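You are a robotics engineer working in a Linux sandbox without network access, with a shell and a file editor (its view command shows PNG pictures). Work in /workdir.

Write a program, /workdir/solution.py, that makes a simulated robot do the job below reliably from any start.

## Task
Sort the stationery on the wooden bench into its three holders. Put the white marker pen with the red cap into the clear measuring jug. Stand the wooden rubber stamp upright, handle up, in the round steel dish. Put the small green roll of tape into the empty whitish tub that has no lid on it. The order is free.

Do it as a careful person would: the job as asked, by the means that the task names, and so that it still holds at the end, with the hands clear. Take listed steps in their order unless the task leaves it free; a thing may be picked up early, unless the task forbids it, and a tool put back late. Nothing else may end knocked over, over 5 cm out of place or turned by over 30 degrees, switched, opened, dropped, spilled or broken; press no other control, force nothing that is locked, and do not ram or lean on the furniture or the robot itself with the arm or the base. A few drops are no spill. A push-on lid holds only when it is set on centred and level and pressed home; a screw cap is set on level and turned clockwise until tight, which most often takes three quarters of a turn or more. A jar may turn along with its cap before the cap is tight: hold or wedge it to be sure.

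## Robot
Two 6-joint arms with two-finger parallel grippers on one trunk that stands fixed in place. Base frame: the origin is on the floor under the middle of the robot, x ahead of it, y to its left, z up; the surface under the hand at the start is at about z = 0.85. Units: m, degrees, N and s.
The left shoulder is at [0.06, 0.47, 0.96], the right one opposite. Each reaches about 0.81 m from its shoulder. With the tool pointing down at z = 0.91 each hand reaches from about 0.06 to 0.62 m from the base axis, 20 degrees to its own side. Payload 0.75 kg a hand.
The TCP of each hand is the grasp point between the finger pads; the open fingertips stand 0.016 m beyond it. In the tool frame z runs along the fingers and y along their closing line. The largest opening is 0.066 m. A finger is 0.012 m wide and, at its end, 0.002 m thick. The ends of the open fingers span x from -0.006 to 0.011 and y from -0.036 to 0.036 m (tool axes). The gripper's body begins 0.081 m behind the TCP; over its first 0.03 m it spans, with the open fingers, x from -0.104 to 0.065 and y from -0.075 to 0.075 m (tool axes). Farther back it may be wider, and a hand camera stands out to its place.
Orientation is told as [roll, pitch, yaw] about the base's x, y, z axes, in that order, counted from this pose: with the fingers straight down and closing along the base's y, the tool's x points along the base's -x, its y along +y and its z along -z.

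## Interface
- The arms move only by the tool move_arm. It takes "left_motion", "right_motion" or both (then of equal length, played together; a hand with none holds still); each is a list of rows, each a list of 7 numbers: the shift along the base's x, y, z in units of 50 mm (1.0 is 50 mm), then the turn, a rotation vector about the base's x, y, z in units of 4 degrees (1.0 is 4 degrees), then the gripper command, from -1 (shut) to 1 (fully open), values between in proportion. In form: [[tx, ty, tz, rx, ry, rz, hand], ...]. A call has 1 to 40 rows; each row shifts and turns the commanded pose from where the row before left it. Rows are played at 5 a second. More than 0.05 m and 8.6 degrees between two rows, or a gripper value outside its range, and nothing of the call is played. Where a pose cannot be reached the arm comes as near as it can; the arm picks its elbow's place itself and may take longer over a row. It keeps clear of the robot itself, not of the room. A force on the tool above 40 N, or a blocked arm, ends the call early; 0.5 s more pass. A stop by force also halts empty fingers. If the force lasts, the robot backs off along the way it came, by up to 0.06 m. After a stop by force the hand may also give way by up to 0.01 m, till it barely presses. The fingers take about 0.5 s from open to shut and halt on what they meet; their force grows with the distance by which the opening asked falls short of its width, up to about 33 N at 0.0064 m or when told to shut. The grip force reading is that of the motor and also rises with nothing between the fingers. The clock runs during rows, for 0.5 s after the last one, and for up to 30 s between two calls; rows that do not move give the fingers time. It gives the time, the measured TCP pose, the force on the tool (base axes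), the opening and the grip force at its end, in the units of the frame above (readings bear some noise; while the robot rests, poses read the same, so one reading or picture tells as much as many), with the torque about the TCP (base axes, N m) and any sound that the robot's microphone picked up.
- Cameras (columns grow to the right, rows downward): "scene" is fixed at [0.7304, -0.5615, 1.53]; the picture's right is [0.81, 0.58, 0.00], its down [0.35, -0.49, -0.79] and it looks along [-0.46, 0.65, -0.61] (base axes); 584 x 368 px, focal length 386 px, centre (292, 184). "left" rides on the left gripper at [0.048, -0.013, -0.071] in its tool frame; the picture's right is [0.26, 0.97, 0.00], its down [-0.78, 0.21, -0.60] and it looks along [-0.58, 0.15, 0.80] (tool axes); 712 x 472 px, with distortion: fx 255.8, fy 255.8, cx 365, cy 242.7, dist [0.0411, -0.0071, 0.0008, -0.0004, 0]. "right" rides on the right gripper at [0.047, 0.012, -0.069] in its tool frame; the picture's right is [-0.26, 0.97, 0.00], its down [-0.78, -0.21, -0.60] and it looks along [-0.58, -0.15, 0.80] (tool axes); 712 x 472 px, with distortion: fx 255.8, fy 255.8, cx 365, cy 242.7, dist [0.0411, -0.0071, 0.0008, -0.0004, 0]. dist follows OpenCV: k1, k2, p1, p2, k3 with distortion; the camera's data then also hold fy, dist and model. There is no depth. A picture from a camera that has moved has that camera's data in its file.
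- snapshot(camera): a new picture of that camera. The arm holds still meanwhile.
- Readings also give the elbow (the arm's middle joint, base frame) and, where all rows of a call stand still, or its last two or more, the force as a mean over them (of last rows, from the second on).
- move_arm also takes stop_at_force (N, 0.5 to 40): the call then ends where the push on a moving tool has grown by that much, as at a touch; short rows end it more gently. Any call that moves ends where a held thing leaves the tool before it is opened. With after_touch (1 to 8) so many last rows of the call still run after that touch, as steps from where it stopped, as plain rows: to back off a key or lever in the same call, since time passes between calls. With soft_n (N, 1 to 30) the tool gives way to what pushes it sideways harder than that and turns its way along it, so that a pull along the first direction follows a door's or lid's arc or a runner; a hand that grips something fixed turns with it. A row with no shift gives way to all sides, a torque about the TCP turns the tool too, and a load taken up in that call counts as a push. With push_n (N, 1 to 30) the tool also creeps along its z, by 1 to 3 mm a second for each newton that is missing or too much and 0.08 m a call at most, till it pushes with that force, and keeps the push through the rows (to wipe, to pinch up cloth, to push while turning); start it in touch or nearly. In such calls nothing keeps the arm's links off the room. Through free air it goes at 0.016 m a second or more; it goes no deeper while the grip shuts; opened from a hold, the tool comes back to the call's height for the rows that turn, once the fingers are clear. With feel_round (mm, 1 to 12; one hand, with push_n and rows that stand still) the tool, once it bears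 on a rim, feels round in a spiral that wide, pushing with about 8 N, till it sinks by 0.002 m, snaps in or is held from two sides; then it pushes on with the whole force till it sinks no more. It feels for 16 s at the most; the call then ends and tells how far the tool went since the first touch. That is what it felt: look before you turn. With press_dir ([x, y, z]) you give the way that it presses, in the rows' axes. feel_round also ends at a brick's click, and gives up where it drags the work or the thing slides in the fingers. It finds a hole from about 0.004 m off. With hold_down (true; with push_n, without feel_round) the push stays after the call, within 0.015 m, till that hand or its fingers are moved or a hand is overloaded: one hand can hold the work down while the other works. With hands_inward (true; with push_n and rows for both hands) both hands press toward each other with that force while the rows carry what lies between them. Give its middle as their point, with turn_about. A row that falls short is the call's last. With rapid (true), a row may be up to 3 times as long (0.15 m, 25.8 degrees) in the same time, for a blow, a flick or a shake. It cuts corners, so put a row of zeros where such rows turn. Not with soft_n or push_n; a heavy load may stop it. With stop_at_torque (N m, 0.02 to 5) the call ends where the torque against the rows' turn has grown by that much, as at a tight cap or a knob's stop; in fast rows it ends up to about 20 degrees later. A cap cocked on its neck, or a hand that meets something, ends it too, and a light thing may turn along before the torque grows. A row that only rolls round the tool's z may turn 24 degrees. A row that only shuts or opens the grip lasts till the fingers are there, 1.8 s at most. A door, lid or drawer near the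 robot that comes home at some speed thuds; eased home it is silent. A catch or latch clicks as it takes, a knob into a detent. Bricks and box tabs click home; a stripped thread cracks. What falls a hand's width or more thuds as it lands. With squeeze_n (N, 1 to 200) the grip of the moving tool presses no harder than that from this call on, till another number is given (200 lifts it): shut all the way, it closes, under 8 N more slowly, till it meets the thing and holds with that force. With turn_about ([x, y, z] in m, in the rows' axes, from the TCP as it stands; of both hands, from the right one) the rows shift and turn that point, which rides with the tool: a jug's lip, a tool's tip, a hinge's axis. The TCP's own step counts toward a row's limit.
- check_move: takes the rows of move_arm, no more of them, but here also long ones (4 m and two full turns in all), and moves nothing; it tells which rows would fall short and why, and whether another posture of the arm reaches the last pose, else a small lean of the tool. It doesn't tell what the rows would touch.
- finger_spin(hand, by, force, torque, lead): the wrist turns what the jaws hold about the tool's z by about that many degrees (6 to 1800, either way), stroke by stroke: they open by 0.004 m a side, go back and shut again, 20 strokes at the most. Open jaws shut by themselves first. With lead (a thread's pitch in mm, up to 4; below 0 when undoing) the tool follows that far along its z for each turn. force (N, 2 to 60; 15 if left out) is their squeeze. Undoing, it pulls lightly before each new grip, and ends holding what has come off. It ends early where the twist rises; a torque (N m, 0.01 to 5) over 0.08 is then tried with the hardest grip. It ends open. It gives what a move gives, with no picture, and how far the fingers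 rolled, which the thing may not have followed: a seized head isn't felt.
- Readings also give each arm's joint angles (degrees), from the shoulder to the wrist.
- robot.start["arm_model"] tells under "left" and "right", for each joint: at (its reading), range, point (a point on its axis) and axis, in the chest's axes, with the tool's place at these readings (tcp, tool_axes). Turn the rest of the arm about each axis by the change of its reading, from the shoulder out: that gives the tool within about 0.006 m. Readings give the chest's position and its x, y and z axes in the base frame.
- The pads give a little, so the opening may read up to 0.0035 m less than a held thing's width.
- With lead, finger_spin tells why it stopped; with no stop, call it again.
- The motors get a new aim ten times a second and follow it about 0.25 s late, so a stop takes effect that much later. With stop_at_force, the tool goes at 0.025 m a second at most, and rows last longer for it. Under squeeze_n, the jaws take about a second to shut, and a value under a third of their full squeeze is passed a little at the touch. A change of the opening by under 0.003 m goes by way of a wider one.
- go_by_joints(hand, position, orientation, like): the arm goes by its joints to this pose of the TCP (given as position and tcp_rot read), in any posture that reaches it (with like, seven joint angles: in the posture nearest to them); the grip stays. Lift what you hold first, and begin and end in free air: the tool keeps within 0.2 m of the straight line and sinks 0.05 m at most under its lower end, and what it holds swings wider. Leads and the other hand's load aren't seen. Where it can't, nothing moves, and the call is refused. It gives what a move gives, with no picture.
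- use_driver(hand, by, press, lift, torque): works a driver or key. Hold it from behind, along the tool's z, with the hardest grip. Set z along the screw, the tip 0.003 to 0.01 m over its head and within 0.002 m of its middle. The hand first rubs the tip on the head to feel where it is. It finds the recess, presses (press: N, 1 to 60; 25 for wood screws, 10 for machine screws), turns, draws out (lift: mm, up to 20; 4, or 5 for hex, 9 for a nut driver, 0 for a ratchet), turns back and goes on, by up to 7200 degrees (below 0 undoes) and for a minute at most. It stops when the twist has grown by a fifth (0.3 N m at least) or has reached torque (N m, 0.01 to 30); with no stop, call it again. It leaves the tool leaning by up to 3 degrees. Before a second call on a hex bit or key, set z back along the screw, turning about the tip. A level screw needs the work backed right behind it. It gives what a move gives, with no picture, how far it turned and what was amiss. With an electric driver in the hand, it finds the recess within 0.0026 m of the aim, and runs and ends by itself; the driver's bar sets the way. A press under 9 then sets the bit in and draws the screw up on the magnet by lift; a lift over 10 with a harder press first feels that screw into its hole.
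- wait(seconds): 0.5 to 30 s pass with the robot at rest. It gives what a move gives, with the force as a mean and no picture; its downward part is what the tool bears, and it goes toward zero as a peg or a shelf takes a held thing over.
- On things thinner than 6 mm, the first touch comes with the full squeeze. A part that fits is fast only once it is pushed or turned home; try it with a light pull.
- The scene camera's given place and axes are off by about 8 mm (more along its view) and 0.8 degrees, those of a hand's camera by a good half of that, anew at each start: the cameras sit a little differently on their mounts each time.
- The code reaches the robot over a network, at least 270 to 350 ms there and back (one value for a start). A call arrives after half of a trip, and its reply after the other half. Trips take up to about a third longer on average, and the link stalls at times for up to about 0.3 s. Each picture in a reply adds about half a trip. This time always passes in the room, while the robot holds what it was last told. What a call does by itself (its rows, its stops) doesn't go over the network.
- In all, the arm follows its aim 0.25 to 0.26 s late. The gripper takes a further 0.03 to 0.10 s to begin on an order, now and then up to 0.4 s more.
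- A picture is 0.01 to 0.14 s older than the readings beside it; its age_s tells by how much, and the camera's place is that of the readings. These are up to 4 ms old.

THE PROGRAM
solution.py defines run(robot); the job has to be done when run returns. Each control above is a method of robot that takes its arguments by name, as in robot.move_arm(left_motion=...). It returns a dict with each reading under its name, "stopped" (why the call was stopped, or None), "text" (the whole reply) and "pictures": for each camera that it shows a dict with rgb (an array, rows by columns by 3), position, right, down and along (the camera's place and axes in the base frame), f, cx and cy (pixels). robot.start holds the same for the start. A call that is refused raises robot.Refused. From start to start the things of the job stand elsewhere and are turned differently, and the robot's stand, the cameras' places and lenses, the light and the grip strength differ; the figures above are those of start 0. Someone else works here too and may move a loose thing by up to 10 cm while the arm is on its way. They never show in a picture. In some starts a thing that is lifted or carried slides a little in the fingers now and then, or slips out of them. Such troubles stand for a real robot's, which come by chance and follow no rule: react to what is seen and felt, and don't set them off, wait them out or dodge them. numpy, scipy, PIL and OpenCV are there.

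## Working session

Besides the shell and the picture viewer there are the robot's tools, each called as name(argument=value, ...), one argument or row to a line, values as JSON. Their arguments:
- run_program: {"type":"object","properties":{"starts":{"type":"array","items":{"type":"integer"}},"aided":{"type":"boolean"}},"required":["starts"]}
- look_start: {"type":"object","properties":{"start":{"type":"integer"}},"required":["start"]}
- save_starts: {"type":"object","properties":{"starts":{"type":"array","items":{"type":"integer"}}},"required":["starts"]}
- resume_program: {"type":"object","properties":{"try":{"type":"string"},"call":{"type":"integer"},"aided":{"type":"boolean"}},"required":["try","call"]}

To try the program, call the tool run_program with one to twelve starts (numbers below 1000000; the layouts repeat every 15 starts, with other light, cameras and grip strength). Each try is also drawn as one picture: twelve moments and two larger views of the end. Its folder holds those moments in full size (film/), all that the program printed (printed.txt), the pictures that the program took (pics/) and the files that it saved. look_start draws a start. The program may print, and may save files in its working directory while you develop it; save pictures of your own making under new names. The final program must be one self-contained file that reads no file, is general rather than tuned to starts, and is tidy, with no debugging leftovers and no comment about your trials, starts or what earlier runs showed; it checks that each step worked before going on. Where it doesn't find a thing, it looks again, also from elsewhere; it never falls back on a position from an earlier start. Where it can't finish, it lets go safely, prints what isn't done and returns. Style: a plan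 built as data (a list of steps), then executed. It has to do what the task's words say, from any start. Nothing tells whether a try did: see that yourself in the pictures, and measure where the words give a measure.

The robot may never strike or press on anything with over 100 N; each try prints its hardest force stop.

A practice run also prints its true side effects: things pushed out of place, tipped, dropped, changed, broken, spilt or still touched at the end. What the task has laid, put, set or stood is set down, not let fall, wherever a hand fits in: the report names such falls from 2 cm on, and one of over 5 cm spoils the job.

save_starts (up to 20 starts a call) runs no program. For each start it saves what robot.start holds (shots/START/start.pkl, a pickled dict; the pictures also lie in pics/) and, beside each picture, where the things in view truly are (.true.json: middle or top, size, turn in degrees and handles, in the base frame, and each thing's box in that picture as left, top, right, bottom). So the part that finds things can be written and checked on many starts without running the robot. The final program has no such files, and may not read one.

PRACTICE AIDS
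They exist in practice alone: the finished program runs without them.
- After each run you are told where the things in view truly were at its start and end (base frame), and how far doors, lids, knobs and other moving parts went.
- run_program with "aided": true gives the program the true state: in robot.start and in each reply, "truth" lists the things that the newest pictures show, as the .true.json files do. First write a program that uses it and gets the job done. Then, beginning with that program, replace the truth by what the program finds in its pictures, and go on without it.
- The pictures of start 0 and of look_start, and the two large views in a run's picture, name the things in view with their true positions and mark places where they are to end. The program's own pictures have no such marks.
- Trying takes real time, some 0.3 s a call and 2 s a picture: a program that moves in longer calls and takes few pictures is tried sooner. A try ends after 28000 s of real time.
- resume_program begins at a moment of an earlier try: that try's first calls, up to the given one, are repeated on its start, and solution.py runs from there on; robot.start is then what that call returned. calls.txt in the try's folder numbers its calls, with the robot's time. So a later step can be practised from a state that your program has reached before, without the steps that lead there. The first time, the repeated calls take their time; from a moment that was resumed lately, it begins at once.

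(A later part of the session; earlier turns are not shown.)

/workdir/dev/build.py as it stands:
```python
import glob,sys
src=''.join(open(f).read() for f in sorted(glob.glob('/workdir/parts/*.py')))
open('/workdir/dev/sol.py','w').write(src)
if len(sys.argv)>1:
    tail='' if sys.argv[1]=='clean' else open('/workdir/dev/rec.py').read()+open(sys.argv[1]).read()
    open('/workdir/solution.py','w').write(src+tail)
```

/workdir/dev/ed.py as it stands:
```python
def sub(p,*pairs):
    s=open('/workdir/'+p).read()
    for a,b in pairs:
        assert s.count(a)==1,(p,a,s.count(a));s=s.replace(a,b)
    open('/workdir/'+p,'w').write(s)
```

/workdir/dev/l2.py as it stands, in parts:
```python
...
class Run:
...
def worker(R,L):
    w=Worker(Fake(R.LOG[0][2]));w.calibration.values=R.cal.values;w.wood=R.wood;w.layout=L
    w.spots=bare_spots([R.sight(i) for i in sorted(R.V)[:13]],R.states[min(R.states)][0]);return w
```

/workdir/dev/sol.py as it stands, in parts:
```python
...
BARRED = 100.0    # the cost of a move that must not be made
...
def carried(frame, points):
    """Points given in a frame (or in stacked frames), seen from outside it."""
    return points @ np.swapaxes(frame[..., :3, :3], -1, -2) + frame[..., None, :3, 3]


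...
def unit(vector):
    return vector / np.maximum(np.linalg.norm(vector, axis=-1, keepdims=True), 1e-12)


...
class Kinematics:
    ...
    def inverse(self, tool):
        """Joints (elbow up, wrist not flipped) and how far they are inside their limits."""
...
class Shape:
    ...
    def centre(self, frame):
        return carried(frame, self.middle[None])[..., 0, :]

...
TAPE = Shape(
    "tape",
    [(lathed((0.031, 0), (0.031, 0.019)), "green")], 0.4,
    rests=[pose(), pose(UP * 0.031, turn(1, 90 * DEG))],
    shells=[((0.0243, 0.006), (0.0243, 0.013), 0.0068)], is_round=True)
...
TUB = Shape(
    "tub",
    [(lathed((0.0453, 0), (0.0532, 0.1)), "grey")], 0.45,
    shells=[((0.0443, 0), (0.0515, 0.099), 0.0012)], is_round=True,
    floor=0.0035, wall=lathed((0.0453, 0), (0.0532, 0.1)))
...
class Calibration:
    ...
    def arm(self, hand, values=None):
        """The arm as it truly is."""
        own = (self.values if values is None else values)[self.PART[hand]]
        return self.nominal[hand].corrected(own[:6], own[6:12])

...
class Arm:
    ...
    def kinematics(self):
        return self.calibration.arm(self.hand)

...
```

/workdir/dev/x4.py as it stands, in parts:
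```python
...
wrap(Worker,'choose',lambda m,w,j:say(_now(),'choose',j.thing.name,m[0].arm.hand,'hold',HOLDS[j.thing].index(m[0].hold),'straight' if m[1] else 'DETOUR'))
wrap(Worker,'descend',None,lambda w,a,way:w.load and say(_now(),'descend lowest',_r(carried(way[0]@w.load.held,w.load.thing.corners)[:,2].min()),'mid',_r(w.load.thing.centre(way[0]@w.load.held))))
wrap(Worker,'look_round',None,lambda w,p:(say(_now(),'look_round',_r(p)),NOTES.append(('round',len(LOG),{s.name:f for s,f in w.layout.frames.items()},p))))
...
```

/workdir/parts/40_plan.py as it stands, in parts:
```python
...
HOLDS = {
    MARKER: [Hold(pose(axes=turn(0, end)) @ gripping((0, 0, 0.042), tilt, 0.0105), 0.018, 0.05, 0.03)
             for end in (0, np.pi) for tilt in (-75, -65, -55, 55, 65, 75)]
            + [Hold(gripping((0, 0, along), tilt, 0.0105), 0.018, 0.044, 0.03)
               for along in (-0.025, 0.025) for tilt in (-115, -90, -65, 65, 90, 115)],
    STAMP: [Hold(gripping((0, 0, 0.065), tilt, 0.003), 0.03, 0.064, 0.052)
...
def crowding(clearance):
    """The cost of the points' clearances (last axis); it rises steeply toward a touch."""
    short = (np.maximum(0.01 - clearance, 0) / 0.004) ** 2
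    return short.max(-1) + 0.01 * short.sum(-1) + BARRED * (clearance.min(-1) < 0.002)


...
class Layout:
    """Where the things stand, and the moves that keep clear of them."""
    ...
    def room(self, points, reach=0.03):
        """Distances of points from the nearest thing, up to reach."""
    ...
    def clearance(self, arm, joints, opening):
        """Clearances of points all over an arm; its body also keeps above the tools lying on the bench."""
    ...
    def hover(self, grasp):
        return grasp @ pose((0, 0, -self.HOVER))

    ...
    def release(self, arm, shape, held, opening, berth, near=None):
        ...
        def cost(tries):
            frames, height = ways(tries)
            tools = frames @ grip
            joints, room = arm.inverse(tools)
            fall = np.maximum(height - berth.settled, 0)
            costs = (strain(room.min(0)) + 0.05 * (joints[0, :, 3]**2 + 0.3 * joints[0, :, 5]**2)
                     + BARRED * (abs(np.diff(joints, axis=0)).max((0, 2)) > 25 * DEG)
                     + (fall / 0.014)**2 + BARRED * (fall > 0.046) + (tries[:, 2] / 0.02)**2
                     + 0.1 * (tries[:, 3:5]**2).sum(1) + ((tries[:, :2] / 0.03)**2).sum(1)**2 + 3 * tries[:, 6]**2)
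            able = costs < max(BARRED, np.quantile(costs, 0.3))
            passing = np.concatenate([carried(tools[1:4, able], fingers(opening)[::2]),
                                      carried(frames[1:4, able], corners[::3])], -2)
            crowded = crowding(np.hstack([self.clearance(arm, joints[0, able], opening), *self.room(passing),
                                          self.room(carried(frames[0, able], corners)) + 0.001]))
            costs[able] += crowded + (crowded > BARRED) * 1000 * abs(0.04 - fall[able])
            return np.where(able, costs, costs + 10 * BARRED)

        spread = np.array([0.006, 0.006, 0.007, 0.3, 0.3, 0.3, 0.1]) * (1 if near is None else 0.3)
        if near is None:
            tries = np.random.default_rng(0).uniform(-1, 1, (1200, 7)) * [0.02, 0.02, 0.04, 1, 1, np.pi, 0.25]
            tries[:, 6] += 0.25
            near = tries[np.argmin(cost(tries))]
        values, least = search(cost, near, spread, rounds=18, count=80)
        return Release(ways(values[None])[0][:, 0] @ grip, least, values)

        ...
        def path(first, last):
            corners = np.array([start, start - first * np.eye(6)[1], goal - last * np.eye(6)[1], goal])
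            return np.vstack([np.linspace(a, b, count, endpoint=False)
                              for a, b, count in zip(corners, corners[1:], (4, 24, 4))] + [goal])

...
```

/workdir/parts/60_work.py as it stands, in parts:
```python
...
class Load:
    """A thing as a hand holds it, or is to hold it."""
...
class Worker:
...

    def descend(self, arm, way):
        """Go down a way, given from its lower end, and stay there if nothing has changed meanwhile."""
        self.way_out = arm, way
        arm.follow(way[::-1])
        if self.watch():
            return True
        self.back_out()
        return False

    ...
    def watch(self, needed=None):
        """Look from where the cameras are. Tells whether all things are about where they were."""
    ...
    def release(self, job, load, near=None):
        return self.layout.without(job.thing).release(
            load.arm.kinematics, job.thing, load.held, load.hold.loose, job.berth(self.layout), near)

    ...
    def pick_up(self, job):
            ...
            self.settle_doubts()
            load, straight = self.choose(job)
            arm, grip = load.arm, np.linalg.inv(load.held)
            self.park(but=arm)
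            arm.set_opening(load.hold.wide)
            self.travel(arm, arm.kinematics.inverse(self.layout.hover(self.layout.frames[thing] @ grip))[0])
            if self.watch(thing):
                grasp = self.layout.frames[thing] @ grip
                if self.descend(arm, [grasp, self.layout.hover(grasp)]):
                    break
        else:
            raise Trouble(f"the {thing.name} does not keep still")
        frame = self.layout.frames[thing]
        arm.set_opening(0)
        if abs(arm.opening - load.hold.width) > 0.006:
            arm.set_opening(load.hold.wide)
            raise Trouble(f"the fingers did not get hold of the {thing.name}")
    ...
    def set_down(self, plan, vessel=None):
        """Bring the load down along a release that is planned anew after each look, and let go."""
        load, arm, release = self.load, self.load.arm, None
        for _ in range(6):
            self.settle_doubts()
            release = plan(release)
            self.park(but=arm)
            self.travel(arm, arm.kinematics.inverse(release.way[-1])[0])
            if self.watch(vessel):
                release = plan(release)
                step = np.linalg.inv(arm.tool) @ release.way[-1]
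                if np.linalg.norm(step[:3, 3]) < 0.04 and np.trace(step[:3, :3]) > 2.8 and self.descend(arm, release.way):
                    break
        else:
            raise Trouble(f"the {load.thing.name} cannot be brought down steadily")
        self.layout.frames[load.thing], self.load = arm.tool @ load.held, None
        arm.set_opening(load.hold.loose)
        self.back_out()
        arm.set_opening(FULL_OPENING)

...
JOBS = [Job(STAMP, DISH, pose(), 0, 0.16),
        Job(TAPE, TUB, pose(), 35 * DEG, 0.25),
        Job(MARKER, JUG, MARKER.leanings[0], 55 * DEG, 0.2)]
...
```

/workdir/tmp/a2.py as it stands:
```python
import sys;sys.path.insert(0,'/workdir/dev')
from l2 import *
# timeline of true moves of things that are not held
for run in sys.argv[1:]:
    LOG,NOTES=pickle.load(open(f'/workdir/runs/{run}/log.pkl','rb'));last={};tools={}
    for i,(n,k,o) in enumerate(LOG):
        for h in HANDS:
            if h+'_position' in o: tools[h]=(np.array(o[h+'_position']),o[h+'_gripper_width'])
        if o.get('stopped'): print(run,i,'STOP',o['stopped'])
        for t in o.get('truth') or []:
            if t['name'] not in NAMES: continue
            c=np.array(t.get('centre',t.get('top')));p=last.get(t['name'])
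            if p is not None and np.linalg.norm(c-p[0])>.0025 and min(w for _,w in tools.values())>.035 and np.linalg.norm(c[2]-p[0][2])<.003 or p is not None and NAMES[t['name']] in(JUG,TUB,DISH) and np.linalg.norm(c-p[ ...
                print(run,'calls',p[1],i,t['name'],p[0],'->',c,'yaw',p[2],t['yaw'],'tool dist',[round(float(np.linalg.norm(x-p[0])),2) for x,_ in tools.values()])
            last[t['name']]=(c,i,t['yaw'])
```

View /workdir/tmp/m.png

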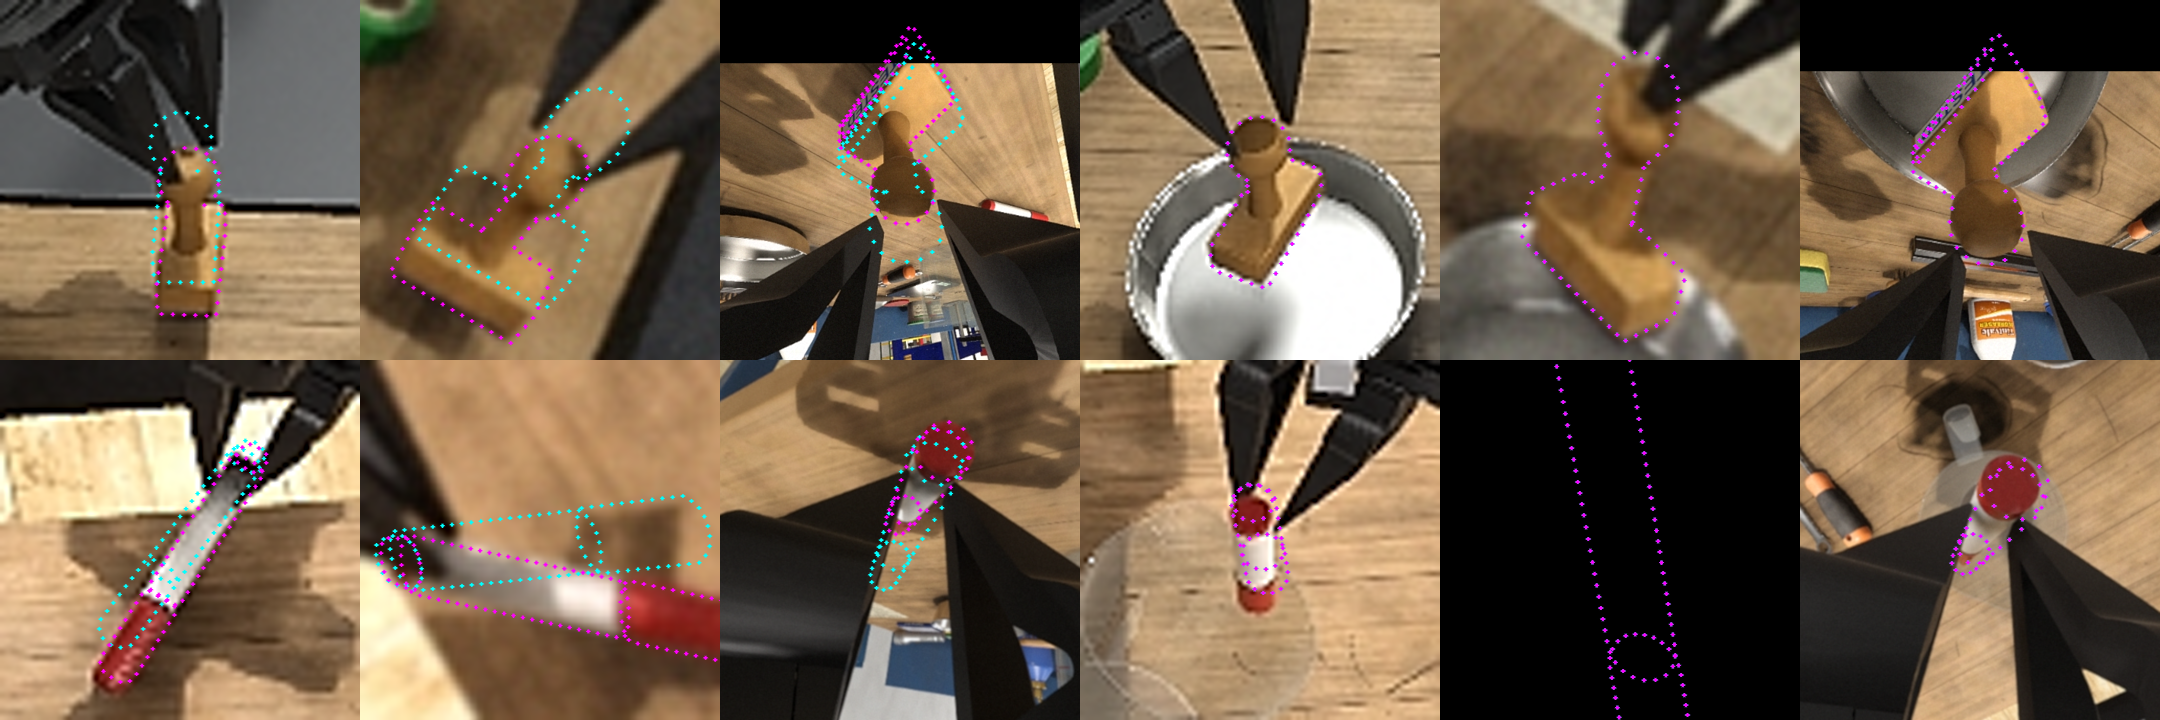

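```bash
cd /workdir; export OMP_NUM_THREADS=1 OPENBLAS_NUM_THREADS=1; python3 - <<'E'
import sys;sys.path.insert(0,'dev')
from ed import sub
sub('parts/60_work.py',('def descend(self, arm, way):','def descend(self, arm, way, needed):'),
('''        if self.watch():
            return True''','''        if self.watch(needed):
            return True'''),
('[grasp, self.layout.hover(grasp)]):','[grasp, self.layout.hover(grasp)], thing):'),
('self.descend(arm, release.way):','self.descend(arm, release.way, vessel):'))
sub('parts/40_plan.py',(' + BARRED * (fall > 0.046)',''),
('''            crowded = crowding(np.hstack([self.clearance(arm, joints[0, able], opening), *self.room(passing),
                                          self.room(carried(frames[0, able], corners)) + 0.001]))
            costs[able] += crowded + (crowded > BARRED) * 1000 * abs(0.04 - fall[able])
''','''            costs[able] += crowding(np.hstack([self.clearance(arm, joints[0, able], opening), *self.room(passing),
                                               self.room(carried(frames[0, able], corners)) + 0.001]))
'''),('[0.02, 0.02, 0.04, 1, 1, np.pi, 0.25]','[0.02, 0.02, 0.06, 1, 1, np.pi, 0.25]'))
sub('dev/x4.py',("lambda w,a,way:w.load","lambda w,a,way,n:w.load"))
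E
python3 dev/build.py dev/x4.py
cat > tmp/a9.py <<'E'
import sys,time;sys.path.insert(0,'/workdir/dev')
from l2 import *
R=Run('009_start12');L=R.states[min(R.states)][0];w=worker(R,L);job=JOBS[1];arm=w.arms['right'];sh=arm.kinematics.shoulder
base=L.frames[TUB].copy();d0=base[:2,3]-sh[:2]
for dist in(.5,.55,.58,.61,.63,.65,.67,.70,.73,.76):
    T=base.copy();T[:2,3]=sh[:2]+unit(d0)*dist;w.layout=Layout({TUB:T});res=[]
    for k,hold in enumerate(HOLDS[TAPE]):
        held=np.linalg.inv(hold.grip);r=w.release(job,Load(arm,TAPE,hold,held));F=r.way[0]@held
        res.append((r.cost+hold.cost,k,f"k{k} c{r.cost:.1f} low {1000*(carried(F,TAPE.corners)[:,2].min()-.8535):.0f} fall {1000*(TAPE.centre(F)[2]-.863):.0f} lean {np.degrees(np.arccos(-r.way[0][2,2])):.0f} clr {1000*w.layout.clearance(arm.kinematics,arm.kinematics.inverse(r.way[0])[0],hold.loose).min():.1f}"))
    print(dist,min(res[:-1])[2],'| edge',res[-1][2])
E
python3 tmp/a9.py
```

```text
0.5 k0 c4.4 low 5 fall 22 lean 18 clr 5.1 | edge k8 c4.6 low 4 fall 26 lean 4 clr 5.8
0.55 k6 c5.1 low 12 fall 20 lean 17 clr 4.3 | edge k8 c4.7 low 3 fall 26 lean 4 clr 5.8
0.58 k0 c5.5 low 9 fall 26 lean 18 clr 5.3 | edge k8 c6.0 low 9 fall 30 lean 4 clr 6.3
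0.61 k0 c4.9 low 6 fall 23 lean 19 clr 5.1 | edge k8 c11.0 low 17 fall 40 lean 13 clr 4.9
0.63 k4 c6.6 low 10 fall 30 lean 24 clr 5.4 | edge k8 c15.6 low 27 fall 49 lean 19 clr 6.2
0.65 k4 c9.4 low 15 fall 34 lean 30 clr 4.0 | edge k8 c16.9 low 28 fall 50 lean 24 clr 5.0
0.67 k4 c15.1 low 21 fall 43 lean 36 clr 2.8 | edge k8 c19.9 low 32 fall 54 lean 30 clr 4.6
0.7 k5 c29.1 low 42 fall 63 lean 40 clr 2.6 | edge k8 c41.4 low 55 fall 77 lean 34 clr 3.4
0.73 k6 c109.4 low 1 fall 19 lean 44 clr 0.4 | edge k8 c109.6 low 0 fall 20 lean 49 clr 0.4
0.76 k2 c111.6 low 0 fall 20 lean 49 clr -0.3 | edge k8 c110.3 low 0 fall 19 lean 55 clr -0.2
```

run_program(
  starts=[12],
  aided=true,
)

```text
start 12: the program ran to its end; ended at 988 s after 434 calls; force stops 0; side effects: none; picture: runs/010_start12/film.png
truly, at the start (base frame, m): marker pen middle [0.369, 0.322, 0.859], turned -30.0 degrees; sample jug middle [0.569, 0.338, 0.922], turned -15.0 degrees; tested stamp middle [0.341, 0.111, 0.889], turned 6.0 degrees; parts dish top [0.71, 0.169, 0.864], turned 178.0 degrees; insulating tape middle [0.42, -0.06, 0.859], turned 159.0 degrees; returns tub middle [0.555, -0.02, 0.9], turned 68.0 degrees
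truly, at the end (base frame, m): marker pen middle [0.369, 0.322, 0.859], turned -30.0 degrees; sample jug middle [0.532, 0.257, 0.922], turned -17.0 degrees; tested stamp middle [0.713, 0.173, 0.903], turned -62.0 degrees; parts dish top [0.71, 0.169, 0.864], turned 178.0 degrees; insulating tape middle [0.559, -0.011, 0.863], turned 66.0 degrees; returns tub middle [0.555, -0.019, 0.9], turned 68.0 degrees
truly, parts that move: parts scale tare button slides from 0 (shut) to 2 (open) mm: -0 at the start, -0 to -0 on the way, -0 at the end; degreaser spray trigger turns from 0 (shut) to 20 (open) degrees: -0 at the start, -0 to -0 on the way, -0 at the end
the dish is gone from its place
the dish is gone from its place
the dish is gone from its place
the dish is gone from its place
the dish is gone from its place
the dish is gone from its place
```

```bash
cd /workdir; export OMP_NUM_THREADS=1 OPENBLAS_NUM_THREADS=1; python3 tmp/a2.py 010_start12 | cut -c1-150; grep -vE "track (tub|tape|marker|stamp)|opening" runs/010_start12/trace.txt | cut -c1-110 | sed -n '1,200p' | awk '/choose tape/{c=1} c' | head -62
```

```text
010_start12 calls 63 64 sample jug [0.569 0.338 0.922] -> [0.532 0.257 0.922] yaw -15.0 -17.0 tool dist [0.39, 0.89]
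[63 145s] choose tape right hold 5 straight
[66 166s] watch tape
  track dish 0.46 seen 2.6 shift 3.4 err [-1, 3, 0] tilt None
  track jug 0.26 seen 1.7 shift 89.7 err [5, 2, 0] tilt 0
[69 166s] look_round [517, 264, 850]
  track jug 0.43 seen 3.2 shift 1.6 err [6, 0, 0] tilt 0
[77 189s] choose tape right hold 5 straight
[80 208s] watch tape
  track dish 0.47 seen 2.7 shift 3.3 err [-1, 3, 0] tilt None
  track jug 0.25 seen 1.7 shift 1.5 err [5, 1, 0] tilt 0
[84 213s] follow right to [402, -42, 872] err [40, 21, 48] [5, -4, -3] F [-12.1, -12.4, 0.9]
[84 213s] watch tape
  track dish 0.45 seen 2.7 shift 3.6 err [-1, 3, 0] tilt None
  track jug 0.26 seen 1.7 shift 1.4 err [5, 1, 0] tilt 0
[89 219s] follow right to [407, -40, 927] err [18, 23, 57] [7, -5, 0] F [1.1, 3.1, -7.4]
[89 219s] watch 
  held tape 0.84 seen 1.6 shift 0.0 rot [0, 0, 0] err [-1, 0, -1] tilt 3
  track dish 0.42 seen 2.5 shift 3.3 err [-1, 3, 0] tilt None
  track jug 0.27 seen 1.7 shift 1.3 err [5, 1, 0] tilt 0
[93 227s] watch tub
  held tape 0.75 seen 1.4 shift 0.0 rot [0, 0, 0] err [-2, 5, 0] tilt 60
  track dish 0.49 seen 2.7 shift 3.1 err [0, 3, 0] tilt None
  track jug 0.27 seen 1.7 shift 1.3 err [5, 1, 0] tilt 0
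[96 227s] descend lowest 881 mid [560, -7, 907]
[97 234s] follow right to [573, -4, 934] err [-23, 37, -27] [3, 4, 2] F [-22.0, -21.2, -2.7]
[97 234s] watch tub
  held tape 0.50 seen 0.8 shift 0.0 rot [0, 0, 0] err [-2, 4, -1] tilt 37
  track dish 0.50 seen 2.4 shift 3.5 err [-1, 3, 0] tilt None
  track jug 0.27 seen 1.7 shift 1.5 err [5, 1, 0] tilt 0
[102 242s] follow right to [564, -13, 1030] err [13, 5, 52] [3, -2, 1] F [17.6, 16.7, 1.7]
[103 243s] look_round [556, -17, 850]
  find_in tub tape 0.54 seen 1.1 tilt 96 err [-1, -2, 12] tilt 0
[110 256s] choose marker left hold 10 straight
[113 274s] watch marker
  track dish 0.17 seen 2.2 shift 2.5 err [0, 3, 0] tilt None
  track jug 0.20 seen 1.8 shift 1.5 err [5, 1, 0] tilt 0
[116 274s] look_round [713, 172, 850]
  track dish 0.45 seen 4.0 shift 0.0 err [3, 3, 0] tilt None
[123 286s] choose marker left hold 10 straight
[125 294s] watch marker
  track dish 0.17 seen 2.2 shift 2.4 err [0, 3, 0] tilt None
  track jug 0.20 seen 1.8 shift 1.5 err [5, 2, 0] tilt 0
[128 294s] look_round [713, 172, 850]
  track dish 0.45 seen 4.0 shift 0.0 err [3, 3, 0] tilt None
[135 306s] sort TROUBLE the dish is gone from its place
[135 306s] RECOVER
  locate tub 0.50 seen 8.8 [556, -15, 850] err [1, 4, 0] tilt 0
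  locate dish 0.57 seen 9.1 [710, 173, 850] err [0, 4, 0] tilt None
  locate jug 0.26 seen 7.1 [518, 264, 850] err [5, 1, 0] tilt 0
  locate marker 0.59 seen 8.6 [369, 326, 859] err [1, 4, 0] tilt 0
[167 394s] choose marker left hold 10 straight
[169 407s] watch marker
  track dish 0.18 seen 2.3 shift 1.0 err [1, 3, 0] tilt None
  track jug 0.20 seen 1.8 shift 0.4 err [5, 1, 0] tilt 0
[172 407s] look_round [710, 173, 850]
  track dish 0.46 seen 4.0 shift 2.7 err [3, 3, 0] tilt None
[179 419s] choose marker left hold 10 straight
[181 427s] watch marker
  track dish 0.18 seen 2.3 shift 2.0 err [1, 3, 0] tilt None
  track jug 0.21 seen 1.8 shift 0.0 err [5, 1, 0] tilt 0
[185 431s] follow left to [329, 350, 869] err [-3, -13, 10] [-1, -1, -2] F [2.0, 0.0, 8.2]
[185 431s] watch marker
```

```bash
cd /workdir && ls && wc -l parts/*.py && cat parts/60_work.py
```

```text
dev
parts
pics
runs
shots
solution.py
start0
tmp
   25 parts/00_head.py
  134 parts/10_geom.py
  153 parts/15_shapes.py
  165 parts/20_view.py
  232 parts/30_find.py
  195 parts/40_plan.py
   81 parts/50_arm.py
   95 parts/55_watch.py
  393 parts/60_work.py
 1473 total


# ---------------------------------------------------------------- the work

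@dataclass(eq=False)
class Job:
    """A thing and the vessel that it goes into."""

    thing: Shape
    vessel: Shape
    rest: np.ndarray      # the thing's pose on the vessel's floor
    lean: float           # how far the tool may lean as it brings the thing; with none it has to stand upright
    least_score: float    # of its outline, to count as seen in the vessel

    def berth(self, layout):
        return Berth(layout.frames[self.vessel][:3, 3] + UP * self.vessel.floor, self.vessel.top - self.vessel.floor,
                     self.thing.centre(self.rest)[2], self.lean, None if self.lean else np.eye(3))


@dataclass
class Load:
    """A thing as a hand holds it, or is to hold it."""

    arm: Arm
    thing: Shape
    hold: Hold
    held: np.ndarray    # the thing's pose in the tool's frame


# Poses as x, y, z and, in degrees, the heading, lean and roll of the fingers.
PARKED = {"left": (0.36, 0.48, 1.22, -70, 55, 180), "right": (0.36, -0.48, 1.22, 70, 55, 180)}
SURVEY = {
    "left": [(0.45, 0.5, 1.16, 30, 40, 165), (0.4, 0.25, 1.2, 15, 40, 165), (0.3, 0.05, 1.12, -105, 10, 90),
             (0.45, 0.45, 1.16, -75, 40, 150), (0.5, 0.4, 1.2, -45, 30, 180), (0.4, 0.65, 1.24, -30, 40, -150)],
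    "right": [(0.5, -0.15, 1.2, 15, 40, 165), (0.4, -0.2, 1.24, -15, 40, -165), (0.35, -0.45, 1.16, 75, 20, 30),
              (0.35, -0.25, 1.16, -45, 40, 150), (0.55, -0.35, 1.16, 75, 40, -120), (0.35, -0.05, 1.2, 60, 40, -150)]}
DETOUR = 9.0    # the cost of laying a thing down on the way to take a new grip


class Worker:
    """The robot at its bench, and what it knows about the things there."""

    def __init__(self, robot):
        self.robot = robot
        self.calibration = Calibration(robot.start)
        self.arms = {hand: Arm(robot, hand, self.calibration) for hand in HANDS}
        self.layout = Layout()
        self.wood = {}          # the bench's tint in each camera
        self.spots = []         # where a thing can be laid down
        self.load = None
        self.way_out = None     # an arm that is down among the things, and its way back up
        self.doubtful = set()   # things that are not quite where the layout has them
        self.sorted = {}        # things that were seen in their vessels
        self.checked = set()    # those of them that nothing can have disturbed since

    # ---- moving

    def travel(self, arm, goal):
        """Take an arm to a posture, over whatever stands between."""
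        loaded = self.load and self.load.arm is arm
        corners = carried(self.load.held, self.load.thing.corners) if loaded else np.zeros((0, 3))
        if abs(goal - arm.joints).max() > 2.5 * DEG:
            arm.glide(self.layout.route(arm.kinematics, arm.joints, goal, round(arm.opening, 3), corners),
                      0.12 if loaded else 0.18)

    def go_to(self, arm, place):
        self.travel(arm, arm.nominal.inverse(pose(place[:3], tool_axes(*np.radians(place[3:]))))[0])

    def park(self, but=None):
        for hand, arm in self.arms.items():
            if arm is not but:
                self.go_to(arm, PARKED[hand])

    def descend(self, arm, way, needed):
        """Go down a way, given from its lower end, and stay there if nothing has changed meanwhile."""
        self.way_out = arm, way
        arm.follow(way[::-1])
        if self.watch(needed):
            return True
        self.back_out()
        return False

    def back_out(self):
        if self.way_out:
            (arm, way), self.way_out = self.way_out, None
            arm.follow([tool for tool in way[:-1] if tool[2, 3] > arm.tool[2, 3] + 0.008] + [way[-1]])

    # ---- looking

    def photograph(self, camera):
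        picture = self.robot.snapshot(camera=camera)["pictures"][camera]
        view = View(picture, camera, {hand: (arm.joints, arm.opening) for hand, arm in self.arms.items()})
        self.calibration.place(view)
        return view

    def sight(self, view):
        parts = [part for hand, (joints, opening) in view.arms.items()
                 for part in robot_parts(self.calibration.arm(hand), joints, opening, hand == view.camera)]
        return Sight(view, self.wood[view.camera], parts)

    def past_load(self, sight):
        """A picture without what the hand holds."""
        if not self.load:
            return sight
        tool = self.load.arm.kinematics.forward(sight.view.arms[self.load.arm.hand][0])
        return sight.without(covered(sight.view, self.load.thing.solids(tool @ self.load.held)))

    def tour(self):
        """Pictures of the whole bench from all cameras."""
        self.park()
        views = []
        for hand, arm in self.arms.items():
            for place in SURVEY[hand]:
                self.go_to(arm, place)
                views.append(self.photograph(hand))
            self.park()
        return views + [self.photograph("scene")]

    def look_round(self, spot):
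        """Pictures of a spot from above and from two sides, taken by the nearer hand."""
        arm = min(self.arms.values(), key=lambda arm: np.linalg.norm(arm.nominal.shoulder - spot))
        self.park(but=arm)
        views, target = [], np.append(spot[:2], BENCH_Z + 0.06)
        for joints in self.layout.viewpoints(arm.kinematics, target, 0.29 if self.load else 0.2):
            self.travel(arm, joints)
            views.append(self.photograph(arm.hand))
        return [self.past_load(self.sight(view)) for view in views + [self.photograph("scene")]]

    def update(self, shape, frame):
        """Note a thing's new pose; a vessel takes along what it holds."""
        for thing, vessel in self.sorted.items():
            if vessel is shape:
                self.layout.frames[thing] = shifted(self.layout.frames[thing], (frame - self.layout.frames[shape])[:3, 3])
        self.layout.frames[shape] = frame

    def watch(self, needed=None):
        """Look from where the cameras are. Tells whether all things are about where they were."""
        sights = [self.sight(self.photograph(camera)) for camera in ("scene", *HANDS)]
        steady = True
        if self.load:
            load, tool = self.load, self.load.arm.tool
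            if load.arm.opening < 0.005:
                raise Trouble(f"the {load.thing.name} has slipped out")
            found = in_the_fingers(load.thing, load.held, tool, unblocked(sights, self.layout, load.thing, tool[:3, 3]))
            steady = distance_between(load.thing, found.frame, tool @ load.held) < 0.008
            load.held = np.linalg.inv(tool) @ found.frame
        sights = [self.past_load(sight) for sight in sights]
        for shape, frame in list(self.layout.frames.items()):
            if shape in self.sorted:
                continue
            found = track(shape, sights, self.layout)
            seen = found.merit > shape.least_score
            moved = seen and distance_between(shape, found.frame, frame) > (0.012 if shape is needed else 0.016)
            absent = found.seen > 0.6 and found.score < 0.4 * shape.least_score and shape in (needed, *VESSELS)
            if moved or seen and shape is needed:
                self.update(shape, found.frame)
            if moved or absent:
                self.doubtful.add(shape)
        return steady and not self.doubtful

    def settle_doubts(self):
        """Take a close look at each thing that has been moved."""
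        while self.doubtful:
            shape = self.doubtful.pop()
            self.checked.clear()
            found = track(shape, self.look_round(self.layout.frames[shape][:3, 3]), self.layout)
            if found.merit < shape.least_score:
                raise Trouble(f"the {shape.name} is gone from its place")
            self.update(shape, found.frame)

    def take_stock(self, sights):
        """Find all vessels, and all things that lie on the bench."""
        self.doubtful.clear()
        for shape in VESSELS + THINGS:
            if shape not in self.sorted and not (self.load and self.load.thing is shape):
                found = find_on_bench(shape, sights, self.layout)
                if found.merit > shape.least_score and (shape in VESSELS or not self.layout.vessel_at(shape.centre(found.frame))):
                    self.update(shape, found.frame)
                elif shape in THINGS:
                    self.layout.frames.pop(shape, None)

    def calibrate(self):
        """Calibrate the robot on pictures of the bench, and find the things in them."""
        views = self.tour()
        for view in views:
            self.calibration.add(view)
        if self.calibration.solve() > 1 or min(map(self.calibration.tied_pictures, HANDS)) < 3:
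            raise Trouble("the pictures of the bench do not agree")
        for view in views:
            self.calibration.place(view)
        self.wood = {camera: wood_tint([view for view in views if view.camera == camera])
                     for camera in ("scene", *HANDS)}
        sights = [self.sight(view) for view in views]
        self.take_stock(sights)
        self.spots = bare_spots(sights, self.layout)

    def look_into(self, vessel, job):
        """Look for a job's thing in a vessel, and note whether it is where it belongs."""
        sights = self.look_round(self.layout.frames[vessel][:3, 3])
        found = track(vessel, sights, self.layout)
        if found.merit > vessel.least_score:
            self.update(vessel, found.frame)
        found = find_in(vessel, job.thing, sights, self.layout)
        self.sorted.pop(job.thing, None)
        self.layout.frames.pop(job.thing, None)
        if found.merit > job.least_score:
            self.layout.frames[job.thing] = found.frame
            if vessel is job.vessel and (job.lean or found.frame[2, 2] > np.cos(20 * DEG)):
                self.sorted[job.thing] = vessel
                self.checked.add(job.thing)

    # ---- handling

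    def release(self, job, load, near=None):
        return self.layout.without(job.thing).release(
            load.arm.kinematics, job.thing, load.held, load.hold.loose, job.berth(self.layout), near)

    def grasps(self, thing):
        """For each hand and hold that can take a thing where it is, the load and its cost."""
        for arm in self.arms.values():
            for hold in HOLDS[thing]:
                costs = self.layout.grasp_costs(arm.kinematics, self.layout.frames[thing] @ hold.grips, hold.wide)
                if costs.min() < BARRED:
                    yield Load(arm, thing, hold, np.linalg.inv(hold.grips[costs.argmin()])), costs.min() + hold.cost

    def stopovers(self, job):
        """Poses for a thing on bare spots of the bench, and what it costs to take it on from each."""
        layout, thing = self.layout.without(job.thing), job.thing
        spots = np.reshape([spot for spot in self.spots if layout.room(spot[None] + UP * 0.03, 0.1)[0] > 0.09], (-1, 3))
        spots = spots[::len(spots) // 14 + 1]
        turns = turn(2, np.arange(8) * 45 * DEG)
        frames = (pose(spots[:, None, None], turns[:, None]) @ np.array(thing.rests[:2])).reshape(-1, 4, 4)
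        if not len(frames):
            raise Trouble(f"there is no room to lay the {thing.name} down")
        loads = [Load(arm, thing, hold, np.linalg.inv(hold.grip)) for arm in self.arms.values() for hold in HOLDS[thing]]
        onward = np.full(len(frames), BARRED)
        for cost, load in sorted(((self.release(job, load).cost + load.hold.cost, load) for load in loads),
                                 key=lambda pair: pair[0])[:3]:
            grasps = (frames[:, None] @ load.hold.grips[::3]).reshape(-1, 4, 4)
            costs = layout.grasp_costs(load.arm.kinematics, grasps, load.hold.wide).reshape(len(frames), -1)
            onward = np.minimum(onward, cost + costs.min(1))
        return frames, onward

    def stopover(self, load, frames, onward):
        """The best of these poses to lay a load down in, and the cost of that and of going on."""
        costs = self.layout.without(load.thing).grasp_costs(
            load.arm.kinematics, frames @ np.linalg.inv(load.held), load.hold.loose)
        costs += np.where(costs < BARRED, onward, 2 * BARRED)
        return frames[costs.argmin()], costs.min()

    def choose(self, job):
        """The best grip on a thing, and whether it takes the thing straight to its vessel."""
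        grasps = list(self.grasps(job.thing))
        options = [(cost + self.release(job, load).cost, load, True) for load, cost in grasps]
        if grasps and min(option[0] for option in options) > DETOUR + 5:
            stopovers = self.stopovers(job)
            options += [(cost + DETOUR + self.stopover(load, *stopovers)[1], load, False) for load, cost in grasps]
        cost, load, straight = min(options, key=lambda option: option[0], default=(BARRED, None, None))
        if cost >= BARRED:
            raise Trouble(f"no hand can take the {job.thing.name} to the {job.vessel.name}")
        return load, straight

    def pick_up(self, job):
        """Grip a thing and lift it. Tells whether this grip takes it straight to its vessel."""
        thing = job.thing
        for _ in range(5):
            self.settle_doubts()
            load, straight = self.choose(job)
            arm, grip = load.arm, np.linalg.inv(load.held)
            self.park(but=arm)
            arm.set_opening(load.hold.wide)
            self.travel(arm, arm.kinematics.inverse(self.layout.hover(self.layout.frames[thing] @ grip))[0])
            if self.watch(thing):
                grasp = self.layout.frames[thing] @ grip
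                if self.descend(arm, [grasp, self.layout.hover(grasp)], thing):
                    break
        else:
            raise Trouble(f"the {thing.name} does not keep still")
        frame = self.layout.frames[thing]
        arm.set_opening(0)
        if abs(arm.opening - load.hold.width) > 0.006:
            arm.set_opening(load.hold.wide)
            raise Trouble(f"the fingers did not get hold of the {thing.name}")
        held = np.linalg.inv(arm.tool) @ frame
        load.held = shifted(held, [0, (load.held - held)[1, 3], 0])
        self.load = load
        del self.layout.frames[thing]
        vessel = self.layout.vessel_at(thing.centre(frame))
        self.way_out = arm, [shifted(arm.tool, UP * (0.05 + (vessel.top - 0.03 if vessel else 0)))]
        self.back_out()
        self.watch()
        return straight

    def set_down(self, plan, vessel=None):
        """Bring the load down along a release that is planned anew after each look, and let go."""
        load, arm, release = self.load, self.load.arm, None
        for _ in range(6):
            self.settle_doubts()
            release = plan(release)
            self.park(but=arm)
            self.travel(arm, arm.kinematics.inverse(release.way[-1])[0])
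            if self.watch(vessel):
                release = plan(release)
                step = np.linalg.inv(arm.tool) @ release.way[-1]
                if np.linalg.norm(step[:3, 3]) < 0.04 and np.trace(step[:3, :3]) > 2.8 and self.descend(arm, release.way, vessel):
                    break
        else:
            raise Trouble(f"the {load.thing.name} cannot be brought down steadily")
        self.layout.frames[load.thing], self.load = arm.tool @ load.held, None
        arm.set_opening(load.hold.loose)
        self.back_out()
        arm.set_opening(FULL_OPENING)

    def put_in(self, job):
        def plan(last):
            release = last and self.release(job, self.load, last.values)
            if not last or release.cost > last.cost + 2:
                release = min(filter(None, [release, self.release(job, self.load)]), key=lambda release: release.cost)
            if release.cost >= BARRED:
                raise Trouble(f"the {job.thing.name} cannot go into the {job.vessel.name} as it is held")
            return release

        self.set_down(plan, job.vessel)
        self.look_into(job.vessel, job)
        if job.thing not in self.sorted:
            raise Trouble(f"the {job.thing.name} is not seen to rest properly in the {job.vessel.name}")

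    def lay_down(self, job):
        """Lay the load on the bench, from where it is best taken on."""
        def plan(_):
            frame, cost = self.stopover(self.load, *self.stopovers(job))
            if cost >= 2 * BARRED:
                raise Trouble(f"there is no place to lay the {job.thing.name} down")
            low = shifted(frame, UP * 0.001) @ np.linalg.inv(self.load.held)
            return Release(np.array([low, shifted(low, UP * 0.05)]), cost, None)

        self.set_down(plan)
        self.doubtful.add(job.thing)

    # ---- steps

    def sort(self, job):
        """Bring a thing into its vessel, unless it is there."""
        if job.vessel not in self.layout.frames:
            raise Trouble(f"the {job.vessel.name} is not found")
        if job.thing in self.sorted and job.thing not in self.checked:
            self.look_into(job.vessel, job)
        if self.load:
            self.lay_down(job)
        for vessel in sorted(VESSELS, key=lambda vessel: vessel is not job.vessel):
            if job.thing not in self.layout.frames and vessel in self.layout.frames:
                self.look_into(vessel, job)
        if job.thing not in self.layout.frames:
            raise Trouble(f"the {job.thing.name} is not found")
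        for _ in range(3):
            if job.thing not in self.sorted:
                (self.put_in if self.pick_up(job) else self.lay_down)(job)
        if job.thing not in self.sorted:
            raise Trouble(f"no grip takes the {job.thing.name} to the {job.vessel.name}")

    def recover(self):
        """Get clear of the things, and find out anew where they are."""
        self.checked.clear()
        if self.load:
            self.load.arm.set_opening(0)
            if self.load.arm.opening < 0.005:
                self.load = None
        self.back_out()
        for arm in self.arms.values():
            if not (self.load and self.load.arm is arm):
                arm.set_opening(FULL_OPENING)
        if self.wood:
            self.take_stock([self.past_load(self.sight(view)) for view in self.tour()])


JOBS = [Job(STAMP, DISH, pose(), 0, 0.16),
        Job(TAPE, TUB, pose(), 35 * DEG, 0.25),
        Job(MARKER, JUG, MARKER.leanings[0], 55 * DEG, 0.2)]


def run(robot):
    worker = Worker(robot)
    worker.calibrate()
    for job in JOBS + JOBS:
        for attempt in range(3):
            try:
                if attempt:
                    worker.recover()
                worker.sort(job)
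                break
            except Trouble as trouble:
                print(trouble)
    worker.park()
```

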